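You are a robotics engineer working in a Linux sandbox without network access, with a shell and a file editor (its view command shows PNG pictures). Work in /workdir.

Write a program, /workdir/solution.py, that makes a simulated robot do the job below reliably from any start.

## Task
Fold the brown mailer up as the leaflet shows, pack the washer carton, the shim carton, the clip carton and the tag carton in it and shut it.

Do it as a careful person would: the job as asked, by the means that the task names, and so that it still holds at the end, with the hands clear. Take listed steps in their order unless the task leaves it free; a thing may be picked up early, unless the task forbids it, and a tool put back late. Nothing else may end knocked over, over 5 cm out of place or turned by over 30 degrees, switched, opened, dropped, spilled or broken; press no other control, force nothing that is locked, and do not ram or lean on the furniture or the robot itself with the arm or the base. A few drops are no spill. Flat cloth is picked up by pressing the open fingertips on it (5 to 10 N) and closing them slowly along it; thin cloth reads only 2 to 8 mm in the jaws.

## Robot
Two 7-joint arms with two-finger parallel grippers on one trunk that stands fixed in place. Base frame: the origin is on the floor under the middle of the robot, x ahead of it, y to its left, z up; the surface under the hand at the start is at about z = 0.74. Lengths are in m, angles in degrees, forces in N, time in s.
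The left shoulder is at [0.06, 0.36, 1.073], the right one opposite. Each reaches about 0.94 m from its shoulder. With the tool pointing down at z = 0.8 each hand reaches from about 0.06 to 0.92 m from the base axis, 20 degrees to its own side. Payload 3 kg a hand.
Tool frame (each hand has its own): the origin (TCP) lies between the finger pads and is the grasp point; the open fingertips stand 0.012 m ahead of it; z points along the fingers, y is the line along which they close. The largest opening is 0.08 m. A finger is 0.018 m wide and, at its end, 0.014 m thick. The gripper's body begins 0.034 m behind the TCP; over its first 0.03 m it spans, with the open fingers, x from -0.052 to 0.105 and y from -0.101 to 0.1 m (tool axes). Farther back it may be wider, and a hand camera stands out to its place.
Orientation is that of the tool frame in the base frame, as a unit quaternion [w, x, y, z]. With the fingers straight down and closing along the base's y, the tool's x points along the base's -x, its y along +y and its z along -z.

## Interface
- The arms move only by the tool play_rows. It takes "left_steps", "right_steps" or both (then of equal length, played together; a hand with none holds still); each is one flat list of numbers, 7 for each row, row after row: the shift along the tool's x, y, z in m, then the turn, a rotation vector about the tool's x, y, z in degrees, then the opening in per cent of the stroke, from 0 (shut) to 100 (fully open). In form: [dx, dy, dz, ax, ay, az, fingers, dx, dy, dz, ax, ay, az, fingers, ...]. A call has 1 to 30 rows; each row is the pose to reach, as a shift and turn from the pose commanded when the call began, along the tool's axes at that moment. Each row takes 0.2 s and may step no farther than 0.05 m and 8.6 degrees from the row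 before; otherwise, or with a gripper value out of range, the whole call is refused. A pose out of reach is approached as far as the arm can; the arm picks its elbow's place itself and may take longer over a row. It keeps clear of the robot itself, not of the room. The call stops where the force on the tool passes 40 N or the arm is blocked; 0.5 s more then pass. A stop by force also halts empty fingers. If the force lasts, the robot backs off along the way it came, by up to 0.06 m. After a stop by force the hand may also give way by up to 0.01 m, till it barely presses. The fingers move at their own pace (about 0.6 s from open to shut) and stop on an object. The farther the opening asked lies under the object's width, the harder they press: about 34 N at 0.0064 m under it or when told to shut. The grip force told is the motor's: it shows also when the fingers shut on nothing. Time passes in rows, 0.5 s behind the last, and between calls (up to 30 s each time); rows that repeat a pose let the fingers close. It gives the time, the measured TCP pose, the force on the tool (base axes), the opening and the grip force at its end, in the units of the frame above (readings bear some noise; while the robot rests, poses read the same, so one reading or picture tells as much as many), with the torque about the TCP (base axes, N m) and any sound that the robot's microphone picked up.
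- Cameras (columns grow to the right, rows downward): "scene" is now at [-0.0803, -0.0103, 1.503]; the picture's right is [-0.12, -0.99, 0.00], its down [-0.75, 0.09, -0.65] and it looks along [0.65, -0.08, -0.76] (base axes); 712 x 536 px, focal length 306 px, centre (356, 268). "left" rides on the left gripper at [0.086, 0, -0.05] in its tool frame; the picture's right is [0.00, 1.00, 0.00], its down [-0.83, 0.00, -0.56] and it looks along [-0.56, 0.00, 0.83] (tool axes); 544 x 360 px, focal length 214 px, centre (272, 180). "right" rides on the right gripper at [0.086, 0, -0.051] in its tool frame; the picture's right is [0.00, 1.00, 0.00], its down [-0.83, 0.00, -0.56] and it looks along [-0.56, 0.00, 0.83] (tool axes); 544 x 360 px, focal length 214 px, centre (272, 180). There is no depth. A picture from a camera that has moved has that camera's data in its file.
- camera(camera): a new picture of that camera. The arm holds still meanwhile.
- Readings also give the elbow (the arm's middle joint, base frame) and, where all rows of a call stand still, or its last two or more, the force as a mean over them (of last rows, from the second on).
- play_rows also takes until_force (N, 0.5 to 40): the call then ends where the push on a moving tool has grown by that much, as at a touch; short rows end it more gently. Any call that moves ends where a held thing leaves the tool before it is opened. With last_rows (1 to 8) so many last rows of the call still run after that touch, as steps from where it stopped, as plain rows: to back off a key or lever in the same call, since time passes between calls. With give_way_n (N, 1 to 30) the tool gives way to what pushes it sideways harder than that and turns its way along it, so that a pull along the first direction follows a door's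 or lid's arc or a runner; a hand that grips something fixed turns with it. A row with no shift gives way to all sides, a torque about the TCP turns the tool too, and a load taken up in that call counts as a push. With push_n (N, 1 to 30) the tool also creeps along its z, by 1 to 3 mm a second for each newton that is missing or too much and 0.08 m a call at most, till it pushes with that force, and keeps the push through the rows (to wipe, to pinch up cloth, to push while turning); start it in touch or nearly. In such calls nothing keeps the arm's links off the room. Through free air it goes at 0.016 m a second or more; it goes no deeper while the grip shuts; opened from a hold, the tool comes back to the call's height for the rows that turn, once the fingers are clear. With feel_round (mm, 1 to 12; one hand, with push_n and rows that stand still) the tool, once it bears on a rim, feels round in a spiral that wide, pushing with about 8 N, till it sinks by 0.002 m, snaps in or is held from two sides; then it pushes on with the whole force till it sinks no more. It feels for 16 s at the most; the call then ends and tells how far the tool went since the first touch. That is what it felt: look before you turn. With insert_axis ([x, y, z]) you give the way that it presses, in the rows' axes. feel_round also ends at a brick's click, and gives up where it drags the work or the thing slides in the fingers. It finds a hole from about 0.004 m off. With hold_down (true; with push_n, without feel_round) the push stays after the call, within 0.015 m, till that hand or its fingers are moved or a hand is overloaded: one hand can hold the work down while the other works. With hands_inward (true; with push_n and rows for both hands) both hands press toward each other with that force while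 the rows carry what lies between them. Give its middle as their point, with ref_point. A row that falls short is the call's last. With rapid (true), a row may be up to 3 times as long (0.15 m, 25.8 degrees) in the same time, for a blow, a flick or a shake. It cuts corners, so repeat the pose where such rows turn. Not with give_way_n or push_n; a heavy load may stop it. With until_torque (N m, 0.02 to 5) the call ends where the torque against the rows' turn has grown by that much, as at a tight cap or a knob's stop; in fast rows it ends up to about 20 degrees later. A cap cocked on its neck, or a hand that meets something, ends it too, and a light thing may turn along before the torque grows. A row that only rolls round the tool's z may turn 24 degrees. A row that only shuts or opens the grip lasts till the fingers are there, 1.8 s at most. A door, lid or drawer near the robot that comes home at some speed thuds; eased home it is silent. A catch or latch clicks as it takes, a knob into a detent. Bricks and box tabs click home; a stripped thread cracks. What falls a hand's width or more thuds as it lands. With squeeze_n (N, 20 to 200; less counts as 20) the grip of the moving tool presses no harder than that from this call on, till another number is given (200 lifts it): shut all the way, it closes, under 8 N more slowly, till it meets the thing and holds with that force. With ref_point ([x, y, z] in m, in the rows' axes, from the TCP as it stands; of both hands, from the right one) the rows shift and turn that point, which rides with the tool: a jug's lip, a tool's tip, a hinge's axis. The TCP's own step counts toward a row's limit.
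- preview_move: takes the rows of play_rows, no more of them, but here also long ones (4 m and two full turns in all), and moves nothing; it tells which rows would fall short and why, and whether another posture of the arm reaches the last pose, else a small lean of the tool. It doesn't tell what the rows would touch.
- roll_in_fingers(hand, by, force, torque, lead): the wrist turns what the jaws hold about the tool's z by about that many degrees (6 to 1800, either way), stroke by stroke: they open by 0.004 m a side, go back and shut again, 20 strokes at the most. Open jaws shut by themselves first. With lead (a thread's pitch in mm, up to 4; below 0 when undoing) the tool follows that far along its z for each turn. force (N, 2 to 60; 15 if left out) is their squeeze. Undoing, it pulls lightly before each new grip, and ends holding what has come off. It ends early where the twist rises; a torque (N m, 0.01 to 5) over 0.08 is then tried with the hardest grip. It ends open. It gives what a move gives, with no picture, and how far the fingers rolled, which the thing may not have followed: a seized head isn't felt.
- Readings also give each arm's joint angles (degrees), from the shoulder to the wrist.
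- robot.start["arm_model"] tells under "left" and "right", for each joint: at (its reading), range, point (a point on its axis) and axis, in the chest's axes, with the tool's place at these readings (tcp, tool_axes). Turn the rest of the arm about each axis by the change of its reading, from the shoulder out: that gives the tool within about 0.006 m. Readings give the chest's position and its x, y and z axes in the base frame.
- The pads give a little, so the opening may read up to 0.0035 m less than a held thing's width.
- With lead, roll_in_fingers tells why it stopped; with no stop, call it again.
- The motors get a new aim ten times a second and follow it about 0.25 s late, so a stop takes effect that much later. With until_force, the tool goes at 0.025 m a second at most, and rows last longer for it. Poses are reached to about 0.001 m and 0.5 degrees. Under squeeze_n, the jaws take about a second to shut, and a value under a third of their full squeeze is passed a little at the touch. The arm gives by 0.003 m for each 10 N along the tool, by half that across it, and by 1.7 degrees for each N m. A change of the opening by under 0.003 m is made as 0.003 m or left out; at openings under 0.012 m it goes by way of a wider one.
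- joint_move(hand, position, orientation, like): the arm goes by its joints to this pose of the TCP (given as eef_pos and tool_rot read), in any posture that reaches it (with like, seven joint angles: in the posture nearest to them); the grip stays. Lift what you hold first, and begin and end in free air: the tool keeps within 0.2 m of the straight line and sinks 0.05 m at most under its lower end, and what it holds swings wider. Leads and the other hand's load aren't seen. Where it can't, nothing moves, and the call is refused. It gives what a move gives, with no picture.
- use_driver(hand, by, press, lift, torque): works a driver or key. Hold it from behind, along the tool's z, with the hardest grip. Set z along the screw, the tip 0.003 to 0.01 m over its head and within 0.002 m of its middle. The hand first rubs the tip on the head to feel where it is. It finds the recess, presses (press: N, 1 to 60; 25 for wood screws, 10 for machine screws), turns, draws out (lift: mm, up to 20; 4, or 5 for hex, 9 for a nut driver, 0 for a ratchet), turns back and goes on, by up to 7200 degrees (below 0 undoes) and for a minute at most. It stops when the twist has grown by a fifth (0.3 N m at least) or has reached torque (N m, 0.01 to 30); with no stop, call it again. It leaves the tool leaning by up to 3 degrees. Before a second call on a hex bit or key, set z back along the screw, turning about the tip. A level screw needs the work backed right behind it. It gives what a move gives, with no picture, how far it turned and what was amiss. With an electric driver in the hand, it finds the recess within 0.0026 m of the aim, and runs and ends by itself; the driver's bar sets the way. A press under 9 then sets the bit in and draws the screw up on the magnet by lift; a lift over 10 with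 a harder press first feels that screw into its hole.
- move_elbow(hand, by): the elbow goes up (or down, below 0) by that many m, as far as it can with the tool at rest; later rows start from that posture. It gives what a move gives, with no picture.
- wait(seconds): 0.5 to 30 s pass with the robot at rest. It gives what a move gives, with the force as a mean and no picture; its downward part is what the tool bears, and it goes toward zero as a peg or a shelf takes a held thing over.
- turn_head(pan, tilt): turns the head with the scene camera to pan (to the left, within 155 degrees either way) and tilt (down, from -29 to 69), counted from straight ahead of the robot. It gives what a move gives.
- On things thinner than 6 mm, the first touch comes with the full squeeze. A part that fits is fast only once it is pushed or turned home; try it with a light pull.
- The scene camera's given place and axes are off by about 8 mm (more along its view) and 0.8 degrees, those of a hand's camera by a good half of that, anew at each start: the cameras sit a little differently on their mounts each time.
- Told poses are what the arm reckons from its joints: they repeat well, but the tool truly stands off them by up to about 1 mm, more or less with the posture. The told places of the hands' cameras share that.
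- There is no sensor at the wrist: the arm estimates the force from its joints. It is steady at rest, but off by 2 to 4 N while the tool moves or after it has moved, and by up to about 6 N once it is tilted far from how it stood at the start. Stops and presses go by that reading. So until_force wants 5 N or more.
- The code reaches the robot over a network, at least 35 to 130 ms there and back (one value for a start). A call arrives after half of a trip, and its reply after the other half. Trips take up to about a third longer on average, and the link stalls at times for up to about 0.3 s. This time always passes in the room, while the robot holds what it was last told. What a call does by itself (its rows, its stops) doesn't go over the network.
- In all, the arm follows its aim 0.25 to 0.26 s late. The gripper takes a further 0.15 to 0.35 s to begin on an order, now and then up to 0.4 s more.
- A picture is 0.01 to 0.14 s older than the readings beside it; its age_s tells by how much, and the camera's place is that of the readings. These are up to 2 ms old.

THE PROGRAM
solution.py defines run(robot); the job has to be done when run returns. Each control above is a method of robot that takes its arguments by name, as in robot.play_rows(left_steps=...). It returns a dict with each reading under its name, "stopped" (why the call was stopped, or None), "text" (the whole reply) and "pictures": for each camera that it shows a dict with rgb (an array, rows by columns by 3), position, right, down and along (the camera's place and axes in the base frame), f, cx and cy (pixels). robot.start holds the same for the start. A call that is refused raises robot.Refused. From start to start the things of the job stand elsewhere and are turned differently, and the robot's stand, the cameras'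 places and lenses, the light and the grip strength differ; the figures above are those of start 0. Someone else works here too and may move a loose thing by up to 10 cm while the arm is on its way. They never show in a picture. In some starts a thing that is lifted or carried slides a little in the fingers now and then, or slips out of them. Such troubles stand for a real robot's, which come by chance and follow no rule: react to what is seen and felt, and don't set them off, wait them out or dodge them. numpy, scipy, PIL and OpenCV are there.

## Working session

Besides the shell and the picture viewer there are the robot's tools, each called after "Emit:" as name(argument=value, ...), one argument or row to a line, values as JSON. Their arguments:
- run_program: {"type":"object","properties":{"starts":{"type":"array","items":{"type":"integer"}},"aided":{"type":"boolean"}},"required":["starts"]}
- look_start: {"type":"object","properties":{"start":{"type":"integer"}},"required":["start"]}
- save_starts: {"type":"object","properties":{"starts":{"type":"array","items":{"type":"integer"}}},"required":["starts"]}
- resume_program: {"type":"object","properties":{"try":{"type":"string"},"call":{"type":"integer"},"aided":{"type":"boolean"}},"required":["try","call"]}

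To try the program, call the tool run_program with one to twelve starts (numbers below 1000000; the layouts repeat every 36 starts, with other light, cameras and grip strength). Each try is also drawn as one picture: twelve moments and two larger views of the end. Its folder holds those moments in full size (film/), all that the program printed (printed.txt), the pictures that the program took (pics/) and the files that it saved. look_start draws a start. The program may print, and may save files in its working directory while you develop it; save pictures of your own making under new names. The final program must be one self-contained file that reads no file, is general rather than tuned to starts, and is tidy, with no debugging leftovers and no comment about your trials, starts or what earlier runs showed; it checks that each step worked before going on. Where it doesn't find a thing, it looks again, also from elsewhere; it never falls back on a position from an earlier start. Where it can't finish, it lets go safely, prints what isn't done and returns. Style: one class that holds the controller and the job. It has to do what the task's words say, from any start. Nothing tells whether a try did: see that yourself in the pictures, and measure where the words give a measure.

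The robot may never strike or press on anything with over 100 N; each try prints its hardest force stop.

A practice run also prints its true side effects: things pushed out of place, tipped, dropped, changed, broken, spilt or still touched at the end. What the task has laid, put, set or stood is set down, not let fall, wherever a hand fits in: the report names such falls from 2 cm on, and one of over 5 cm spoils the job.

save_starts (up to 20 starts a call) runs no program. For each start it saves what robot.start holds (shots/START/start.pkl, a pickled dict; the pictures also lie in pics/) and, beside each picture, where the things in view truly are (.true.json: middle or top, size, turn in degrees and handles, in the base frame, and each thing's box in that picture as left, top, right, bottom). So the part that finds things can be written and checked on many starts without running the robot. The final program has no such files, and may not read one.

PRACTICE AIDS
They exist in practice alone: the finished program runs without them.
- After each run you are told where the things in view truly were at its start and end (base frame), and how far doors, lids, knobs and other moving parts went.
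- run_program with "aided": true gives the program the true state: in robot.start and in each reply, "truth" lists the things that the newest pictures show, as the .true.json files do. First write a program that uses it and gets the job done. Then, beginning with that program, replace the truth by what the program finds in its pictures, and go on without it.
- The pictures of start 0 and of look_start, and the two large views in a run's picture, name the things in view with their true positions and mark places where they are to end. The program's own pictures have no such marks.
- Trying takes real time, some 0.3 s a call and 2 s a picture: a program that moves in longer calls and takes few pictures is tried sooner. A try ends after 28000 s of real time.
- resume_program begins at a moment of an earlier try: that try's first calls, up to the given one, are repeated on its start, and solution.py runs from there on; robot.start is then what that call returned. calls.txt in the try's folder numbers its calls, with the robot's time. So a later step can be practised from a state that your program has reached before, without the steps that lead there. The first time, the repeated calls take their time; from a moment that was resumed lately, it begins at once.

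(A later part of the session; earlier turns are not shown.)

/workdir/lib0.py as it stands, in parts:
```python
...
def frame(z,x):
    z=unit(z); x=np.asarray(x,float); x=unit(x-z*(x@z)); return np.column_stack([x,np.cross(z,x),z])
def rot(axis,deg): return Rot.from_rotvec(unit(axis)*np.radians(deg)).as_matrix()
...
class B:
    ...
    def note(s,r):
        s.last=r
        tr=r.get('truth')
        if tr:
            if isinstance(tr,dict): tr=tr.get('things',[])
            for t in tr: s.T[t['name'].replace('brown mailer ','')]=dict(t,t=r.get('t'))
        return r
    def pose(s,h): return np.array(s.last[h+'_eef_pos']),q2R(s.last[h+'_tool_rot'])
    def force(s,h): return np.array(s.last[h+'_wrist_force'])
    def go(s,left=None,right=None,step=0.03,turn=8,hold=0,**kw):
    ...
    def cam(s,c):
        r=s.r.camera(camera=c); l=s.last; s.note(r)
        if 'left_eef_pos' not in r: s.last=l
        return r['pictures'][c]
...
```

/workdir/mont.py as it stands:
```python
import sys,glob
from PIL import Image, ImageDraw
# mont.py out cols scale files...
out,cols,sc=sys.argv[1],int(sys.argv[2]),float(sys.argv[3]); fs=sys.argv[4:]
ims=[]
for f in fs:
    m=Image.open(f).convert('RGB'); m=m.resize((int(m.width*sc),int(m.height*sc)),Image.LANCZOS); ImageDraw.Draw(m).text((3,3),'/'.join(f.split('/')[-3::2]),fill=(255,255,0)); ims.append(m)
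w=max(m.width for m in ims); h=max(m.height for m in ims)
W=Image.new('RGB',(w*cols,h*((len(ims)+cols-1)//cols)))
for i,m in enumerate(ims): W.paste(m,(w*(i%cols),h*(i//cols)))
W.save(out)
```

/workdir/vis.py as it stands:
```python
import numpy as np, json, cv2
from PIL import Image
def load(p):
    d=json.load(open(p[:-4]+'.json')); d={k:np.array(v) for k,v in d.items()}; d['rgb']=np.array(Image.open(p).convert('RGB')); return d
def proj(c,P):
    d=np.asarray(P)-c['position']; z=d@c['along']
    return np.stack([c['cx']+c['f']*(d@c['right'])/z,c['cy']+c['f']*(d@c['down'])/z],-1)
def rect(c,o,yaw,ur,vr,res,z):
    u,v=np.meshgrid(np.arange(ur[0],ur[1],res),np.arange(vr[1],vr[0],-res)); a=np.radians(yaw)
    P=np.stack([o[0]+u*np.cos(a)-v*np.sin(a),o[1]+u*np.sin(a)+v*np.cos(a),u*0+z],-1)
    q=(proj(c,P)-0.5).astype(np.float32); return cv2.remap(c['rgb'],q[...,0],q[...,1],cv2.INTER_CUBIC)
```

View /workdir/m1.png

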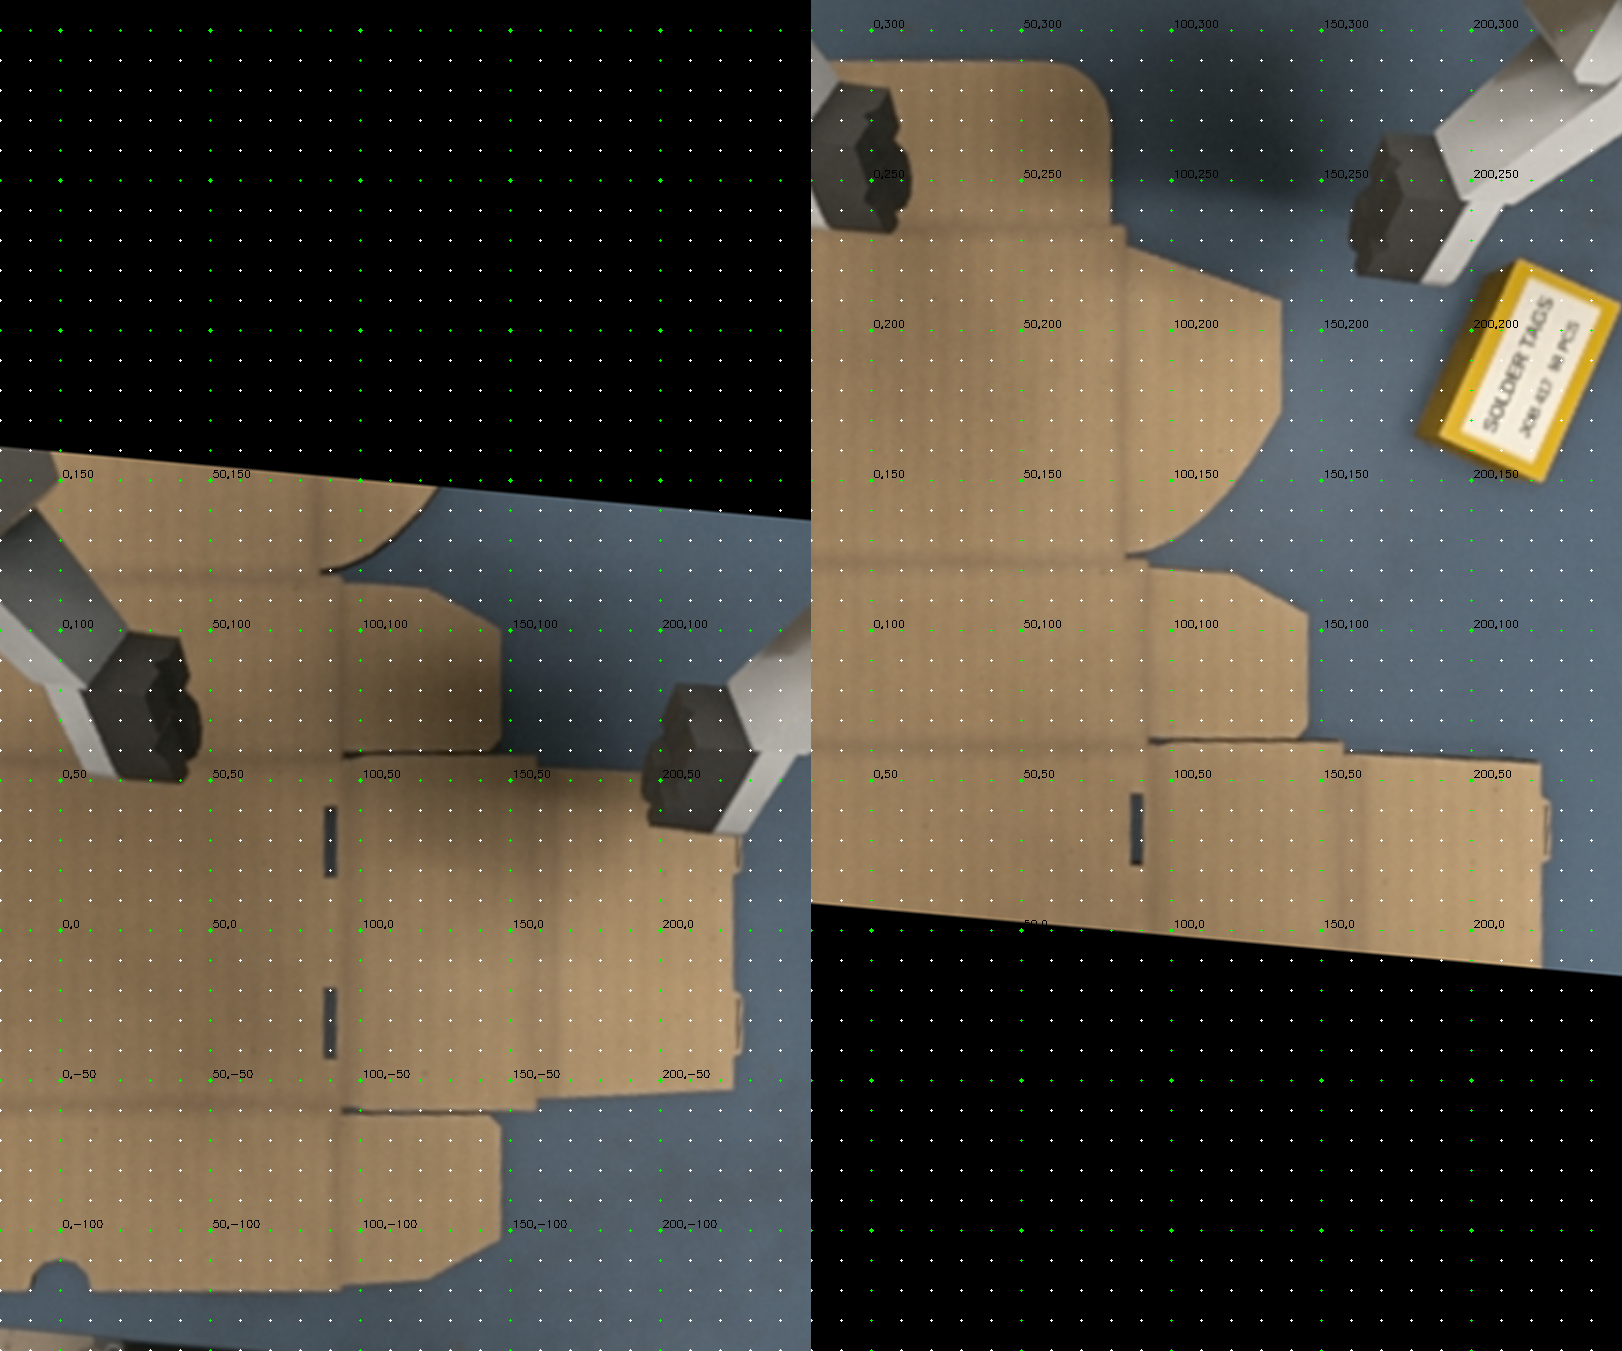

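```bash
cd /workdir
cat >> lib0.py <<'E'
    def setM(s):
        m=s.T['brown mailer']; s.o=np.array([*m['centre'][:2],0.74]); s.M=rot([0,0,1],m['yaw'])
    def P(s,u,v,w): return s.o+s.M@np.array([u,v,w])/1000
    def L(s,p): return s.M.T@(np.asarray(p)-s.o)*1000
    def F(s,z,x): return s.M@frame(z,x)
    def at(s,uvw,R,tip=(0,0,12),g=None):
        p=s.P(*uvw)-R@np.array(tip)/1000
        return (p,R) if g is None else (p,R,g)
    def show(s,tag,hs=('left','right')):
        t=s.last['t']; m=s.T['brown mailer']
        ab=lambda k:''.join(w[0] for w in k.split())
        a=' '.join(f"{ab(k)}={v['now']:.0f}" for k,v in s.T.items() if 'now' in v and abs(v['now'])>0.4 and v['t'] in (t,None))
        o=''
        for h in hs:
            p,R=s.pose(h); o+=f" {h[0]}:{np.round(s.L(p+R[:,2]*0.012),1).tolist()} F{np.round(s.M.T@s.force(h),1).tolist()}"
        print(tag,o,'| m',np.round(s.L(m['centre'])).tolist(),m['yaw'],m['tilt'],a)
E
cat > e2.py <<'E'
def run(robot):
    b=B(robot); b.setM()
    D=frame([0,0,-1],[-1,0,0])
    b.go(left=([0.5,0.3,1.0],frame([0,0,-1],[0,1,0])),right=([0.5,-0.1,1.0],D,0))
    b.go(left=([0.5,0.02,0.93],frame([0,-0.83,-0.56],[0,0,1])) if 0 else ([0.5,0.03,1.03],frame([0,-0.5,-0.87],[0,1,0])))
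    b.cam('left')
    b.go(right=([0.5,-0.1,1.0],frame([0,0,-1],[0,-1,0]),0))
    b.go(right=([0.5,-0.04,0.98],frame([0,0.3,-1],[0,-1,0]),30),hold=3)
    b.cam('left')
    print(list(b.T))
    RL=b.F([0.5,0,-0.87],[-1,0,0]); RR=b.F([0,0,-1],[0,-1,0])
    b.go(right=b.at((100,-145,150),RR,g=0),left=b.at((-100,20,200),RL,g=0))
    b.go(left=b.at((-60,20,15),RL,g=0),right=b.at((70,-140,15),RR,g=0),hold=2); b.show('above')
    b.go(left=b.at((-60,20,-3),RL),until_force=8,step=0.002); b.show('touch')
    r=b.go(left=b.cmd['left'],hold=3,push_n=15,hold_down=True); b.show('hold')
    b.go(right=b.at((70,-140,-4),RR),until_force=6,step=0.002); b.show('touch')
    for w in (3,2,1,0,-1,-2,0.7):
        b.go(right=b.at((70,-140,w),RR),hold=2); b.show(f'w{w}',['right'])
    b.cam('right'); print([t['name'][-16:] for t in b.last['truth']])
    for v in (-134,-133,-132,-131,-130,-129.5):
        b.go(right=b.at((70,v,0.7),RR),hold=2); b.show(f'v{v}',['right'])
    print([t['name'][-16:] for t in b.last['truth']])
    for a in (3,6,10,15,20,30,40,50):
        r=61.5; b.go(right=b.at((70,-59-9-r*np.cos(np.radians(a)),0.7+r*np.sin(np.radians(a))),RR),step=0.003); b.show(f'a{a}',['right'])
    b.cam('right'); b.cam('scene')
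E
cat lib0.py e2.py > solution.py
```

```text
(no output)
```

Emit:
run_program(
  starts=[0],
  aided=true,
)

```text
start 0: the program ran to its end; ended at 45 s after 35 calls; force stops 0; side effects: mailer is still touched; picture: runs/004_start0/film.png
truly, at the start (base frame, m): brown mailer middle [0.487, -0.1, 0.741], turned -85.0 degrees; washer carton middle [0.525, 0.219, 0.749], turned -28.0 degrees; brown mailer inside top [0.491, -0.099, 0.743], turned -85.0 degrees; shim carton middle [0.692, 0.153, 0.749], turned -98.0 degrees; clip carton middle [0.646, -0.391, 0.749], turned -133.0 degrees; tag carton middle [0.691, -0.298, 0.749], turned -19.0 degrees; brown mailer right inner wall middle [0.505, -0.298, 0.741], turned to 0.0 degrees (shut 90.0, open 0.0); brown mailer right wall top middle [0.502, -0.264, 0.741], turned to 0.0 degrees (shut 90.0, open 0.0); brown mailer right outer wall middle [0.499, -0.229, 0.741], turned to -0.0 degrees (shut 90.0, open 0.0); brown mailer right front ear middle [0.409, -0.228, 0.741], turned to -0.0 degrees (shut 90.0, open 0.0); brown mailer left lid wing middle [0.657, 0.026, 0.741], turned to 0.0 degrees (shut 90.0, open 0.0); brown mailer right back ear middle [0.587, -0.212, 0.741], turned to 0.0 degrees (shut 90.0, open 0.0); brown mailer left back ear middle [0.565, 0.029, 0.741], turned to 0.0 degrees (shut 90.0, open 0.0); knurled nut middle [0.488, -0.465, 0.749], turned -90.0 degrees; brown mailer left inner wall middle [0.469, 0.099, 0.741], turned to 0.0 degrees (shut 90.0, open 0.0); brown mailer left wall top middle [0.472, 0.065, 0.741], turned to 0.0 degrees (shut 90.0, open 0.0)
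truly, at the end (base frame, m): brown mailer middle [0.489, -0.102, 0.741], turned -85.0 degrees; washer carton middle [0.525, 0.219, 0.749], turned -28.0 degrees; brown mailer inside top [0.493, -0.102, 0.743], turned -85.0 degrees; clip carton middle [0.646, -0.391, 0.749], turned -133.0 degrees; tag carton middle [0.691, -0.298, 0.749], turned -19.0 degrees; brown mailer left outer wall middle [0.477, 0.027, 0.742], turned to 0.0 degrees (shut 90.0, open 0.0); brown mailer right front ear middle [0.411, -0.231, 0.742], turned to 0.0 degrees (shut 90.0, open 0.0); brown mailer left back ear middle [0.566, 0.027, 0.742], turned to 0.0 degrees (shut 90.0, open 0.0); brown mailer front wall middle [0.399, -0.11, 0.742], turned to 0.0 degrees (shut 90.0, open 0.0); brown mailer back wall middle [0.579, -0.094, 0.741], turned to 0.0 degrees (shut 90.0, open 0.0); brown mailer left wall top middle [0.473, 0.062, 0.742], turned to -0.0 degrees (shut 90.0, open 0.0); brown mailer left front ear middle [0.389, 0.01, 0.742], turned to 0.0 degrees (shut 90.0, open 0.0); brown mailer left inner wall middle [0.47, 0.096, 0.742], turned to -0.0 degrees (shut 90.0, open 0.0); brown mailer right outer wall middle [0.501, -0.232, 0.742], turned to -0.0 degrees (shut 90.0, open 0.0); brown mailer right wall top middle [0.504, -0.266, 0.742], turned to -0.0 degrees (shut 90.0, open 0.0); brown mailer left lid wing middle [0.658, 0.024, 0.742], turned to 0.0 degrees (shut 90.0, open 0.0)
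truly, parts that move: brown mailer right inner wall turns from 90 (shut) to 0 (open) degrees: 0 at the start, 0 to 0 on the way, 0 at the end; brown mailer right wall top turns from 90 (shut) to 0 (open) degrees: 0 at the start, 0 to 0 on the way, -0 at the end; brown mailer right outer wall turns from 90 (shut) to 0 (open) degrees: -0 at the start, -0 to -0 on the way, -0 at the end; brown mailer right front ear turns from 90 (shut) to 0 (open) degrees: -0 at the start, -0 to -0 on the way, 0 at the end; brown mailer left lid wing turns from 90 (shut) to 0 (open) degrees: 0 at the start, 0 to 0 on the way, 0 at the end; brown mailer right back ear turns from 90 (shut) to 0 (open) degrees: 0 at the start, 0 to 0 on the way, 0 at the end; brown mailer left back ear turns from 90 (shut) to 0 (open) degrees: 0 at the start, 0 to 0 on the way, 0 at the end; brown mailer left inner wall turns from 90 (shut) to 0 (open) degrees: 0 at the start, 0 to 0 on the way, -0 at the end
, 1.3] | m [2.0, 1.0, 1.0] -85.0 0 
   stopped: stopped in row 10 (right hand): the force on the tool changed by as much as was asked; the commanded pose now lies on the row's line, as far along as the tool got
touch  l:[-58.0, 21.2, 7.1] F[-3.0, -2.5, 17.4] r:[69.0, -140.0, -0.2] F[0.2, 0.6, -0.1] | m [2.0, 1.0, 1.0] -85.0 0 
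w3  r:[70.1, -139.2, 3.2] F[-0.2, -0.1, -0.3] | m [2.0, 1.0, 1.0] -85.0 0 
w2  r:[69.9, -139.5, 2.2] F[0.3, 0.6, -1.2] | m [2.0, 1.0, 1.0] -85.0 0 
w1  r:[70.1, -139.7, 1.3] F[-0.7, 0.4, 0.0] | m [2.0, 1.0, 1.0] -85.0 0 
w0  r:[70.5, -140.1, -0.1] F[0.4, 0.5, -0.6] | m [2.0, 1.0, 1.0] -85.0 0 
w-1  r:[70.5, -140.1, -0.1] F[1.2, 0.6, 1.7] | m [2.0, 1.0, 1.0] -85.0 0 
w-2  r:[70.5, -140.1, -0.1] F[1.8, -0.1, 5.6] | m [2.0, 1.0, 1.0] -85.0 0 
w0.7  r:[70.3, -140.2, 0.9] F[-1.9, 0.3, -0.4] | m [2.0, 1.0, 1.0] -85.0 0 
['brown mailer', 'washer carton', 'wn mailer inside', 'shim carton', 'clip carton', 'tag carton', ' left outer wall', ' right front ear', 'ailer front wall', 'er left back ear', 'mailer back wall', 'er left wall top', 'r left front ear', ' left inner wall', 'right outer wall', 'er left lid wing']
v-134  r:[70.5, -133.9, 0.9] F[-1.7, 0.4, 0.5] | m [2.0, 1.0, 1.0] -85.0 0 
v-133  r:[70.8, -133.1, 0.9] F[-0.8, 0.8, 0.8] | m [2.0, 1.0, 1.0] -85.0 0 
v-132  r:[70.8, -132.1, 1.0] F[0.9, 1.7, 1.3] | m [2.0, 1.0, 1.0] -85.0 0 
v-131  r:[70.3, -131.1, 0.7] F[0.2, -0.0, -0.2] | m [2.0, 1.0, 1.0] -85.0 0 
v-130  r:[70.5, -129.8, 1.1] F[-0.7, 0.3, 0.3] | m [2.0, 1.0, 1.0] -85.0 0 
v-129.5  r:[70.4, -129.8, 1.1] F[-0.4, 0.3, 0.1] | m [2.0, 1.0, 1.0] -85.0 0 
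['brown mailer', 'washer carton', 'wn mailer inside', 'shim carton', 'clip carton', 'tag carton', ' right front ear', ' left outer wall', 'ailer front wall', 'er left back ear', 'mailer back wall', 'er left wall top', 'r left front ear', ' left inner wall', 'right outer wall', 'r right wall top']
a3  r:[70.6, -129.9, 3.9] F[-1.1, -0.0, 1.8] | m [2.0, 2.0, 1.0] -85.0 0 
a6  r:[70.8, -128.7, 7.1] F[0.5, 1.0, 0.4] | m [2.0, 2.0, 1.0] -85.0 0 
a10  r:[70.7, -128.6, 11.5] F[0.5, 1.3, 1.2] | m [2.0, 2.0, 1.0] -85.0 0 
a15  r:[70.6, -127.1, 16.6] F[0.4, 2.0, -1.5] | m [2.0, 2.0, 1.0] -85.0 0 
a20  r:[70.6, -126.2, 21.1] F[-0.8, 0.6, 0.1] | m [2.0, 2.0, 1.0] -85.0 0 
a30  r:[70.8, -121.1, 31.5] F[-0.1, -0.1, -0.5] | m [2.0, 2.0, 1.0] -85.0 0 
a40  r:[70.3, -114.4, 40.3] F[-0.2, 0.2, -0.3] | m [2.0, 2.0, 1.0] -85.0 0 
a50  r:[70.5, -107.4, 48.3] F[0.4, 0.1, 0.4] | m [2.0, 2.0, 1.0] -85.0 0
```

```bash
cd /workdir; head -8 runs/004_start0/printed.txt | cut -c1-250; P=runs/004_start0/pics; python3 mont.py m2.png 2 1.4 $(ls $P/*.png | tail -n +4 | head -4)
```

```text
['brown mailer', 'washer carton', 'inside', 'shim carton', 'clip carton', 'tag carton', 'right inner wall', 'right wall top', 'right outer wall', 'right front ear', 'left lid wing', 'right back ear', 'left back ear', 'knurled nut', 'left inner wall',
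above  l:[-60.1, 20.1, 15.1] F[2.0, -1.5, 1.3] r:[69.6, -139.8, 15.1] F[0.1, 1.5, 1.6] | m [0.0, 0.0, 1.0] -85.0 0 
   stopped: stopped in row 6 (left hand): the force on the tool changed by as much as was asked; the commanded pose now lies on the row's line, as far along as the tool got
touch  l:[-60.3, 20.0, 7.6] F[3.5, -1.5, 1.2] r:[69.6, -139.8, 15.2] F[0.2, 1.6, 1.2] | m [0.0, 0.0, 1.0] -85.0 0 
hold  l:[-58.1, 21.2, 7.1] F[-2.7, -1.7, 14.8] r:[69.5, -140.0, 15.3] F[0.2, 1.5, 1.3] | m [2.0, 1.0, 1.0] -85.0 0 
   stopped: stopped in row 10 (right hand): the force on the tool changed by as much as was asked; the commanded pose now lies on the row's line, as far along as the tool got
touch  l:[-58.0, 21.2, 7.1] F[-3.0, -2.5, 17.4] r:[69.0, -140.0, -0.2] F[0.2, 0.6, -0.1] | m [2.0, 1.0, 1.0] -85.0 0 
w3  r:[70.1, -139.2, 3.2] F[-0.2, -0.1, -0.3] | m [2.0, 1.0, 1.0] -85.0 0 
```

View /workdir/m2.png

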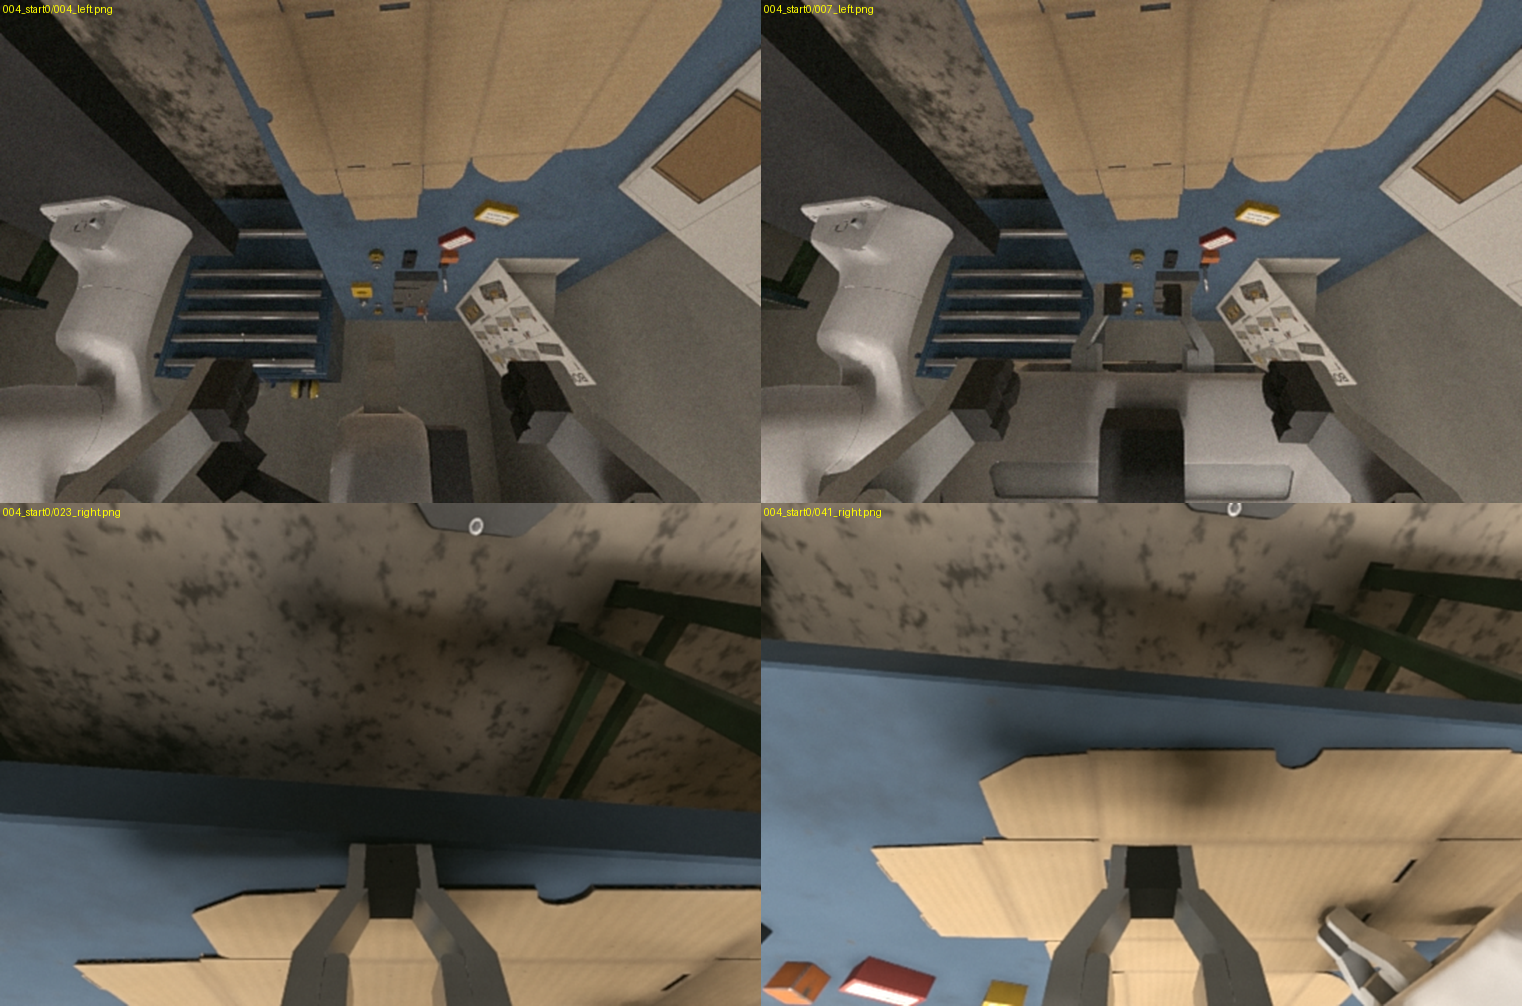

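```bash
cd /workdir; cat >> lib0.py <<'E'
import builtins
def print(*a,**k):
    with open('log.txt','a') as f: builtins.print(*a,**k,file=f)
E
cat > e3.py <<'E'
def run(robot):
    b=B(robot); b.setM()
    RL=b.F([0.5,0,-0.87],[-1,0,0]); RR=b.F([0,0,-1],[0,-1,0])
    b.go(right=b.at((100,-145,150),RR,g=0),left=b.at((-100,20,200),RL,g=0))
    b.go(left=b.at((-60,35,15),RL,g=0),right=b.at((70,-140,15),RR,g=0),hold=2); b.show('above')
    b.go(left=b.at((-60,35,2),RL),step=0.003,hold=2); b.show('hold')
    b.go(right=b.at((70,-140,0.3),RR))
    for v in (-131,-130,-129,-128,-127):
        b.go(right=b.at((70,v,0.3),RR),hold=2); b.show(f'v{v}',['right'])
    for a in (3,6,10,15,20,30,40):
        r=59; b.go(right=b.at((70,-59-9-r*np.cos(np.radians(a)),0.3+r*np.sin(np.radians(a))),RR),step=0.003); b.show(f'a{a}',['right'])
    b.cam('right'); b.cam('scene')
E
cat lib0.py e3.py > solution.py
```

```text
(no output)
```

Emit:
run_program(
  starts=[0],
  aided=true,
)

```text
start 0: the program ran to its end; ended at 21 s after 18 calls; force stops 0; side effects: mailer is still touched; picture: runs/005_start0/film.png
truly, at the start (base frame, m): brown mailer middle [0.487, -0.1, 0.741], turned -85.0 degrees; washer carton middle [0.525, 0.219, 0.749], turned -28.0 degrees; brown mailer inside top [0.491, -0.099, 0.743], turned -85.0 degrees; shim carton middle [0.692, 0.153, 0.749], turned -98.0 degrees; clip carton middle [0.646, -0.391, 0.749], turned -133.0 degrees; tag carton middle [0.691, -0.298, 0.749], turned -19.0 degrees; brown mailer right inner wall middle [0.505, -0.298, 0.741], turned to 0.0 degrees (shut 90.0, open 0.0); brown mailer right wall top middle [0.502, -0.264, 0.741], turned to 0.0 degrees (shut 90.0, open 0.0); brown mailer right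 outer wall middle [0.499, -0.229, 0.741], turned to -0.0 degrees (shut 90.0, open 0.0); brown mailer right front ear middle [0.409, -0.228, 0.741], turned to -0.0 degrees (shut 90.0, open 0.0); brown mailer left lid wing middle [0.657, 0.026, 0.741], turned to 0.0 degrees (shut 90.0, open 0.0); brown mailer right back ear middle [0.587, -0.212, 0.741], turned to 0.0 degrees (shut 90.0, open 0.0); brown mailer left back ear middle [0.565, 0.029, 0.741], turned to 0.0 degrees (shut 90.0, open 0.0); knurled nut middle [0.488, -0.465, 0.749], turned -90.0 degrees; brown mailer left inner wall middle [0.469, 0.099, 0.741], turned to 0.0 degrees (shut 90.0, open 0.0); brown mailer left wall top middle [0.472, 0.065, 0.741], turned to 0.0 degrees (shut 90.0, open 0.0)
truly, at the end (base frame, m): brown mailer middle [0.49, -0.1, 0.741], turned -84.0 degrees; washer carton middle [0.525, 0.219, 0.749], turned -28.0 degrees; brown mailer inside top [0.494, -0.1, 0.743], turned -84.0 degrees; shim carton middle [0.692, 0.153, 0.749], turned -98.0 degrees; clip carton middle [0.646, -0.391, 0.749], turned -133.0 degrees; tag carton middle [0.691, -0.298, 0.749], turned -19.0 degrees; brown mailer left outer wall middle [0.476, 0.029, 0.742], turned to 0.0 degrees (shut 90.0, open 0.0); brown mailer right front ear middle [0.415, -0.231, 0.742], turned to 0.0 degrees (shut 90.0, open 0.0); brown mailer left back ear middle [0.565, 0.03, 0.742], turned to 0.0 degrees (shut 90.0, open 0.0); brown mailer front wall middle [0.4, -0.11, 0.742], turned to 1.3 degrees (shut 90.0, open 0.0); brown mailer back wall middle [0.58, -0.09, 0.741], turned to 0.0 degrees (shut 90.0, open 0.0); brown mailer left wall top middle [0.472, 0.064, 0.742], turned to -0.0 degrees (shut 90.0, open 0.0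); brown mailer left front ear middle [0.388, 0.01, 0.742], turned to 0.0 degrees (shut 90.0, open 0.0); brown mailer left inner wall middle [0.468, 0.098, 0.742], turned to -0.0 degrees (shut 90.0, open 0.0); brown mailer right outer wall middle [0.505, -0.229, 0.742], turned to 0.0 degrees (shut 90.0, open 0.0); brown mailer left lid wing middle [0.657, 0.03, 0.742], turned to 0.0 degrees (shut 90.0, open 0.0)
truly, parts that move: brown mailer right inner wall turns from 90 (shut) to 0 (open) degrees: 0 at the start, 0 to 0 on the way, 0 at the end; brown mailer right wall top turns from 90 (shut) to 0 (open) degrees: 0 at the start, 0 to 0 on the way, 0 at the end; brown mailer right outer wall turns from 90 (shut) to 0 (open) degrees: -0 at the start, -0 to -0 on the way, 0 at the end; brown mailer right front ear turns from 90 (shut) to 0 (open) degrees: -0 at the start, -0 to -0 on the way, 0 at the end; brown mailer left lid wing turns from 90 (shut) to 0 (open) degrees: 0 at the start, 0 to 0 on the way, 0 at the end; brown mailer right back ear turns from 90 (shut) to 0 (open) degrees: 0 at the start, 0 to 0 on the way, 0 at the end; brown mailer left back ear turns from 90 (shut) to 0 (open) degrees: 0 at the start, 0 to 0 on the way, 0 at the end; brown mailer left inner wall turns from 90 (shut) to 0 (open) degrees: 0 at the start, 0 to 0 on the way, -0 at the end
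```

```bash
cd /workdir; cat > lg.sh <<'E'
D=$(ls -d /workdir/runs/* | tail -1); echo $D; cat $(find $D -name log.txt) | cut -c1-${1:-220}
E
sh lg.sh
```

```text
/workdir/runs/005_start0
above  l:[-60.1, 35.2, 15.2] F[3.6, -0.4, 1.2] r:[70.0, -139.3, 15.5] F[0.0, 2.5, 0.9] | m [0.0, 0.0, 1.0] -85.0 0 
hold  l:[-60.2, 35.4, 7.3] F[-0.4, -2.9, 14.9] r:[70.1, -139.7, 15.7] F[-0.2, 2.5, 1.0] | m [0.0, 0.0, 1.0] -85.0 0 
v-131  r:[70.3, -131.0, 0.7] F[-0.3, 0.3, 0.6] | m [0.0, 0.0, 1.0] -85.0 0 
v-130  r:[70.5, -130.5, 0.8] F[0.6, -1.6, 0.3] | m [0.0, 0.0, 1.0] -85.0 0 
v-129  r:[70.2, -129.2, 0.6] F[-0.0, -1.2, -2.0] | m [0.0, 1.0, 1.0] -84.0 0 
v-128  r:[70.6, -128.7, 0.7] F[0.6, -1.2, -1.2] | m [0.0, 2.0, 1.0] -84.0 0 
v-127  r:[69.9, -127.6, 0.7] F[1.5, -3.0, 1.3] | m [0.0, 3.0, 1.0] -84.0 0 
a3  r:[70.1, -126.6, 3.6] F[1.9, -1.1, 0.7] | m [0.0, 3.0, 1.0] -84.0 0 fw=1
a6  r:[69.8, -126.8, 6.4] F[-0.6, 0.3, -0.3] | m [0.0, 3.0, 1.0] -84.0 0 fw=1
a10  r:[69.9, -125.8, 10.9] F[-1.4, -0.9, -0.1] | m [0.0, 3.0, 1.0] -84.0 0 fw=1
a15  r:[70.1, -125.0, 15.8] F[0.5, 1.1, -1.1] | m [0.0, 3.0, 1.0] -84.0 0 fw=1
a20  r:[70.5, -122.9, 20.6] F[-0.8, -0.0, 1.1] | m [0.0, 3.0, 1.0] -84.0 0 fw=1
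a30  r:[69.8, -118.7, 30.3] F[0.5, 1.2, -0.8] | m [0.0, 3.0, 1.0] -84.0 0 fw=1
a40  r:[70.1, -113.7, 38.4] F[0.9, 1.0, 1.1] | m [0.0, 3.0, 1.0] -84.0 0 fw=1
```

```bash
cd /workdir; cat > e4.py <<'E'
def run(robot):
    b=B(robot); b.setM()
    RL=b.F([0.5,0,-0.87],[-1,0,0]); RR=b.F([0,0,-1],[0,-1,0])
    b.go(right=b.at((100,-145,150),RR,g=0),left=b.at((-100,20,200),RL,g=80))
    b.go(left=b.at((-20,10,15),RL,g=80),right=b.at((40,-140,15),RR,g=0),hold=2); b.show('above')
    b.go(left=b.at((-20,10,-2),RL),step=0.003,hold=2); b.show('hold')
    U=40
    b.go(right=b.at((U,-140,0.3),RR))
    for v in (-131,-130,-129,-128):
        b.go(right=b.at((U,v,0.3),RR),hold=2); b.show(f'v{v}',['right'])
    for a in (3,6,10,15,20,30,40):
        r=60; b.go(right=b.at((U,-59-9-r*np.cos(np.radians(a)),0.3+r*np.sin(np.radians(a))),RR),step=0.003); b.show(f'a{a}',['right'])
    b.cam('right'); b.cam('scene')
E
cat lib0.py e4.py > solution.py
```

```text
(no output)
```

Emit:
run_program(
  starts=[0],
  aided=true,
)

```text
start 0: the program ran to its end; ended at 20 s after 17 calls; force stops 0; side effects: mailer is still touched; picture: runs/006_start0/film.png
truly, at the start (base frame, m): brown mailer middle [0.487, -0.1, 0.741], turned -85.0 degrees; washer carton middle [0.525, 0.219, 0.749], turned -28.0 degrees; brown mailer inside top [0.491, -0.099, 0.743], turned -85.0 degrees; shim carton middle [0.692, 0.153, 0.749], turned -98.0 degrees; clip carton middle [0.646, -0.391, 0.749], turned -133.0 degrees; tag carton middle [0.691, -0.298, 0.749], turned -19.0 degrees; brown mailer right inner wall middle [0.505, -0.298, 0.741], turned to 0.0 degrees (shut 90.0, open 0.0); brown mailer right wall top middle [0.502, -0.264, 0.741], turned to 0.0 degrees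 (shut 90.0, open 0.0); brown mailer right outer wall middle [0.499, -0.229, 0.741], turned to -0.0 degrees (shut 90.0, open 0.0); brown mailer right front ear middle [0.409, -0.228, 0.741], turned to -0.0 degrees (shut 90.0, open 0.0); brown mailer left lid wing middle [0.657, 0.026, 0.741], turned to 0.0 degrees (shut 90.0, open 0.0); brown mailer right back ear middle [0.587, -0.212, 0.741], turned to 0.0 degrees (shut 90.0, open 0.0); brown mailer left back ear middle [0.565, 0.029, 0.741], turned to 0.0 degrees (shut 90.0, open 0.0); knurled nut middle [0.488, -0.465, 0.749], turned -90.0 degrees; brown mailer left inner wall middle [0.469, 0.099, 0.741], turned to 0.0 degrees (shut 90.0, open 0.0); brown mailer left wall top middle [0.472, 0.065, 0.741], turned to 0.0 degrees (shut 90.0, open 0.0)
truly, at the end (base frame, m): brown mailer middle [0.489, -0.1, 0.741], turned -85.0 degrees; washer carton middle [0.525, 0.219, 0.749], turned -28.0 degrees; shim carton middle [0.692, 0.153, 0.749], turned -98.0 degrees; clip carton middle [0.646, -0.391, 0.749], turned -133.0 degrees; tag carton middle [0.691, -0.298, 0.749], turned -19.0 degrees; brown mailer front wall middle [0.399, -0.108, 0.742], turned to 0.5 degrees (shut 90.0, open 0.0); brown mailer back wall middle [0.579, -0.091, 0.741], turned to 0.0 degrees (shut 90.0, open 0.0); brown mailer right front ear middle [0.412, -0.229, 0.742], turned to 0.0 degrees (shut 90.0, open 0.0); brown mailer left outer wall middle [0.477, 0.03, 0.742], turned to 0.0 degrees (shut 90.0, open 0.0); brown mailer left back ear middle [0.566, 0.029, 0.742], turned to 0.0 degrees (shut 90.0, open 0.0); brown mailer left front ear middle [0.389, 0.013, 0.742], turned to 0.0 degrees (shut 90.0, open 0.0); brown mailer left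 wall top middle [0.473, 0.064, 0.742], turned to -0.0 degrees (shut 90.0, open 0.0); brown mailer right outer wall middle [0.501, -0.229, 0.742], turned to 0.0 degrees (shut 90.0, open 0.0); brown mailer right back ear middle [0.589, -0.212, 0.742], turned to 0.0 degrees (shut 90.0, open 0.0); brown mailer lid middle [0.668, -0.083, 0.741], turned to -0.0 degrees (shut 90.0, open 0.0); brown mailer left inner wall middle [0.47, 0.099, 0.742], turned to -0.0 degrees (shut 90.0, open 0.0)
truly, parts that move: brown mailer right inner wall turns from 90 (shut) to 0 (open) degrees: 0 at the start, 0 to 0 on the way, 0 at the end; brown mailer right wall top turns from 90 (shut) to 0 (open) degrees: 0 at the start, 0 to 0 on the way, 0 at the end; brown mailer right outer wall turns from 90 (shut) to 0 (open) degrees: -0 at the start, -0 to -0 on the way, 0 at the end; brown mailer right front ear turns from 90 (shut) to 0 (open) degrees: -0 at the start, -0 to -0 on the way, 0 at the end; brown mailer left lid wing turns from 90 (shut) to 0 (open) degrees: 0 at the start, 0 to 0 on the way, 0 at the end; brown mailer right back ear turns from 90 (shut) to 0 (open) degrees: 0 at the start, 0 to 0 on the way, 0 at the end; brown mailer left back ear turns from 90 (shut) to 0 (open) degrees: 0 at the start, 0 to 0 on the way, 0 at the end; brown mailer left inner wall turns from 90 (shut) to 0 (open) degrees: 0 at the start, 0 to 0 on the way, -0 at the end
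```

```bash
cd /workdir; sh lg.sh
```

```text
/workdir/runs/006_start0
above  l:[-19.9, 9.9, 14.8] F[3.2, 0.5, 1.1] r:[40.4, -139.3, 15.2] F[0.1, 2.4, 1.9] | m [0.0, 0.0, 1.0] -85.0 0 
hold  l:[-20.0, 10.2, 7.1] F[-2.7, -5.3, 23.0] r:[40.3, -139.7, 15.4] F[0.1, 2.1, 2.0] | m [0.0, 0.0, 1.0] -85.0 0 
v-131  r:[40.2, -131.4, 0.9] F[0.1, 1.1, 0.2] | m [0.0, 0.0, 1.0] -85.0 0 
v-130  r:[40.4, -130.9, 0.5] F[0.2, -1.1, 0.0] | m [0.0, 0.0, 1.0] -85.0 0 
v-129  r:[40.0, -129.9, 0.7] F[0.9, -1.7, 0.0] | m [0.0, 1.0, 1.0] -85.0 0 
v-128  r:[40.4, -129.0, 0.6] F[-0.4, -2.9, 0.3] | m [0.0, 2.0, 1.0] -85.0 0 
a3  r:[39.4, -128.9, 3.0] F[0.8, -3.0, 0.4] | m [0.0, 2.0, 1.0] -85.0 0 fw=0
a6  r:[40.4, -127.1, 6.8] F[1.0, 1.0, -0.1] | m [0.0, 2.0, 1.0] -85.0 0 fw=0
a10  r:[40.3, -126.8, 10.6] F[-0.9, 0.5, 0.3] | m [0.0, 2.0, 1.0] -85.0 0 fw=0
a15  r:[40.4, -126.1, 16.1] F[-1.2, -0.6, -0.1] | m [0.0, 2.0, 1.0] -85.0 0 fw=0
a20  r:[40.2, -124.4, 20.8] F[0.8, 0.4, -0.4] | m [0.0, 2.0, 1.0] -85.0 0 fw=0
a30  r:[39.5, -120.2, 30.8] F[0.1, -0.9, 0.7] | m [0.0, 2.0, 1.0] -85.0 0 fw=0
a40  r:[40.2, -113.7, 39.3] F[-0.5, 0.8, 0.9] | m [0.0, 2.0, 1.0] -85.0 0 fw=0
```

```bash
cd /workdir
cat > e5.py <<'E'
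def run(robot):
    b=B(robot); b.setM()
    RL=b.F([0.5,0,-0.87],[-1,0,0]); RR=b.F([0,0,-1],[1,0,0])
    b.go(right=b.at((250,0,150),RR,g=0),left=b.at((-100,20,200),RL,g=80))
    b.go(left=b.at((-40,0,15),RL,g=80),right=b.at((245,0,15),RR,g=0),hold=2); b.show('above')
    b.go(left=b.at((-40,0,-2),RL),step=0.003,hold=2); b.show('hold')
    b.go(right=b.at((245,0,0.0),RR))
    for u in (238,236,234,232):
        b.go(right=b.at((u,0,0.0),RR),hold=2); b.show(f'u{u}')
    b.note(robot.wait(seconds=3)); b.show('wait')
    for a in (2,4,6,10,15,20):
        r=55; b.go(right=b.at((168+9+r*np.cos(np.radians(a)),0,r*np.sin(np.radians(a))),RR),step=0.003); b.show(f'a{a}')
    b.cam('right')
    b.go(right=b.at((260,0,30),RR)); b.show('free')
    RR=b.F([0,0,-1],[1,0,0]); RR=b.F([0,-0.15,-1],[1,0,0])
    y=-1 if (b.M.T@RR[:,1])[1]>0 else 1
    tip=(0,40*y,12); U=60
    b.go(right=[b.at((260,0,90),RR,g=100),b.at((U,-130,90),RR,tip),b.at((U,-130,15),RR,tip)])
    b.go(right=b.at((U,-130,0.5),RR,tip),step=0.004)
    for v in (-124,-122,-120,-118):
        b.go(right=b.at((U,v,0.5),RR,tip),hold=2); b.show(f'v{v}')
    for a in (2,4,6,10,15,20,30):
        r=59; b.go(right=b.at((U,-59-r*np.cos(np.radians(a)),0.5+r*np.sin(np.radians(a))),RR,tip),step=0.003); b.show(f'a{a}')
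    b.cam('right')
E
sed -i 's/RR=b.F(\[0,-0.15,-1\],\[1,0,0\])/RR=b.F([0,0.06,-1],[1,0,0])/' e5.py
cat lib0.py e5.py > solution.py
```

```text
(no output)
```

Emit:
run_program(
  starts=[0],
  aided=true,
)

```text
start 0: the program ran to its end; ended at 38 s after 31 calls; force stops 0; side effects: mailer is still touched; picture: runs/007_start0/film.png
truly, at the start (base frame, m): brown mailer middle [0.487, -0.1, 0.741], turned -85.0 degrees; washer carton middle [0.525, 0.219, 0.749], turned -28.0 degrees; brown mailer inside top [0.491, -0.099, 0.743], turned -85.0 degrees; shim carton middle [0.692, 0.153, 0.749], turned -98.0 degrees; clip carton middle [0.646, -0.391, 0.749], turned -133.0 degrees; tag carton middle [0.691, -0.298, 0.749], turned -19.0 degrees; brown mailer right inner wall middle [0.505, -0.298, 0.741], turned to 0.0 degrees (shut 90.0, open 0.0); brown mailer right wall top middle [0.502, -0.264, 0.741], turned to 0.0 degrees (shut 90.0, open 0.0); brown mailer right outer wall middle [0.499, -0.229, 0.741], turned to -0.0 degrees (shut 90.0, open 0.0); brown mailer right front ear middle [0.409, -0.228, 0.741], turned to -0.0 degrees (shut 90.0, open 0.0); brown mailer left lid wing middle [0.657, 0.026, 0.741], turned to 0.0 degrees (shut 90.0, open 0.0); brown mailer right back ear middle [0.587, -0.212, 0.741], turned to 0.0 degrees (shut 90.0, open 0.0); brown mailer left back ear middle [0.565, 0.029, 0.741], turned to 0.0 degrees (shut 90.0, open 0.0); knurled nut middle [0.488, -0.465, 0.749], turned -90.0 degrees; brown mailer left inner wall middle [0.469, 0.099, 0.741], turned to 0.0 degrees (shut 90.0, open 0.0); brown mailer left wall top middle [0.472, 0.065, 0.741], turned to 0.0 degrees (shut 90.0, open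 0.0)
truly, at the end (base frame, m): brown mailer middle [0.49, -0.099, 0.741], turned -84.0 degrees; washer carton middle [0.525, 0.219, 0.749], turned -28.0 degrees; brown mailer inside top [0.494, -0.098, 0.743], turned -84.0 degrees; shim carton middle [0.692, 0.153, 0.749], turned -98.0 degrees; tag carton middle [0.691, -0.298, 0.749], turned -19.0 degrees; brown mailer front wall middle [0.4, -0.107, 0.742], turned to 1.0 degrees (shut 90.0, open 0.0); brown mailer right front ear middle [0.413, -0.228, 0.742], turned to 0.0 degrees (shut 90.0, open 0.0); brown mailer left outer wall middle [0.477, 0.031, 0.742], turned to 0.0 degrees (shut 90.0, open 0.0); brown mailer back wall middle [0.58, -0.09, 0.741], turned to 0.0 degrees (shut 90.0, open 0.0); brown mailer right outer wall middle [0.502, -0.228, 0.741], turned to -0.0 degrees (shut 90.0, open 0.0); brown mailer left front ear middle [0.389, 0.013, 0.742], turned to 0.0 degrees (shut 90.0, open 0.0); brown mailer left back ear middle [0.566, 0.031, 0.742], turned to 0.0 degrees (shut 90.0, open 0.0); brown mailer left wall top middle [0.473, 0.066, 0.742], turned to -0.0 degrees (shut 90.0, open 0.0); brown mailer left inner wall middle [0.47, 0.1, 0.742], turned to -0.0 degrees (shut 90.0, open 0.0); brown mailer right back ear middle [0.59, -0.21, 0.742], turned to 0.0 degrees (shut 90.0, open 0.0); brown mailer lid middle [0.668, -0.081, 0.741], turned to -0.0 degrees (shut 90.0, open 0.0)
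truly, parts that move: brown mailer right inner wall turns from 90 (shut) to 0 (open) degrees: 0 at the start, 0 to 1.5 on the way, 1 at the end; brown mailer right wall top turns from 90 (shut) to 0 (open) degrees: 0 at the start, 0 to 1.6 on the way, 0.9 at the end; brown mailer right outer wall turns from 90 (shut) to 0 (open) degrees: -0 at the start, -0 to 1.2 on the way, -0 at the end; brown mailer right front ear turns from 90 (shut) to 0 (open) degrees: -0 at the start, -0 to -0 on the way, 0 at the end; brown mailer left lid wing turns from 90 (shut) to 0 (open) degrees: 0 at the start, 0 to 0 on the way, 0 at the end; brown mailer right back ear turns from 90 (shut) to 0 (open) degrees: 0 at the start, 0 to 0 on the way, 0 at the end; brown mailer left back ear turns from 90 (shut) to 0 (open) degrees: 0 at the start, 0 to 0 on the way, 0 at the end; brown mailer left inner wall turns from 90 (shut) to 0 (open) degrees: 0 at the start, 0 to 0 on the way, -0 at the end
```

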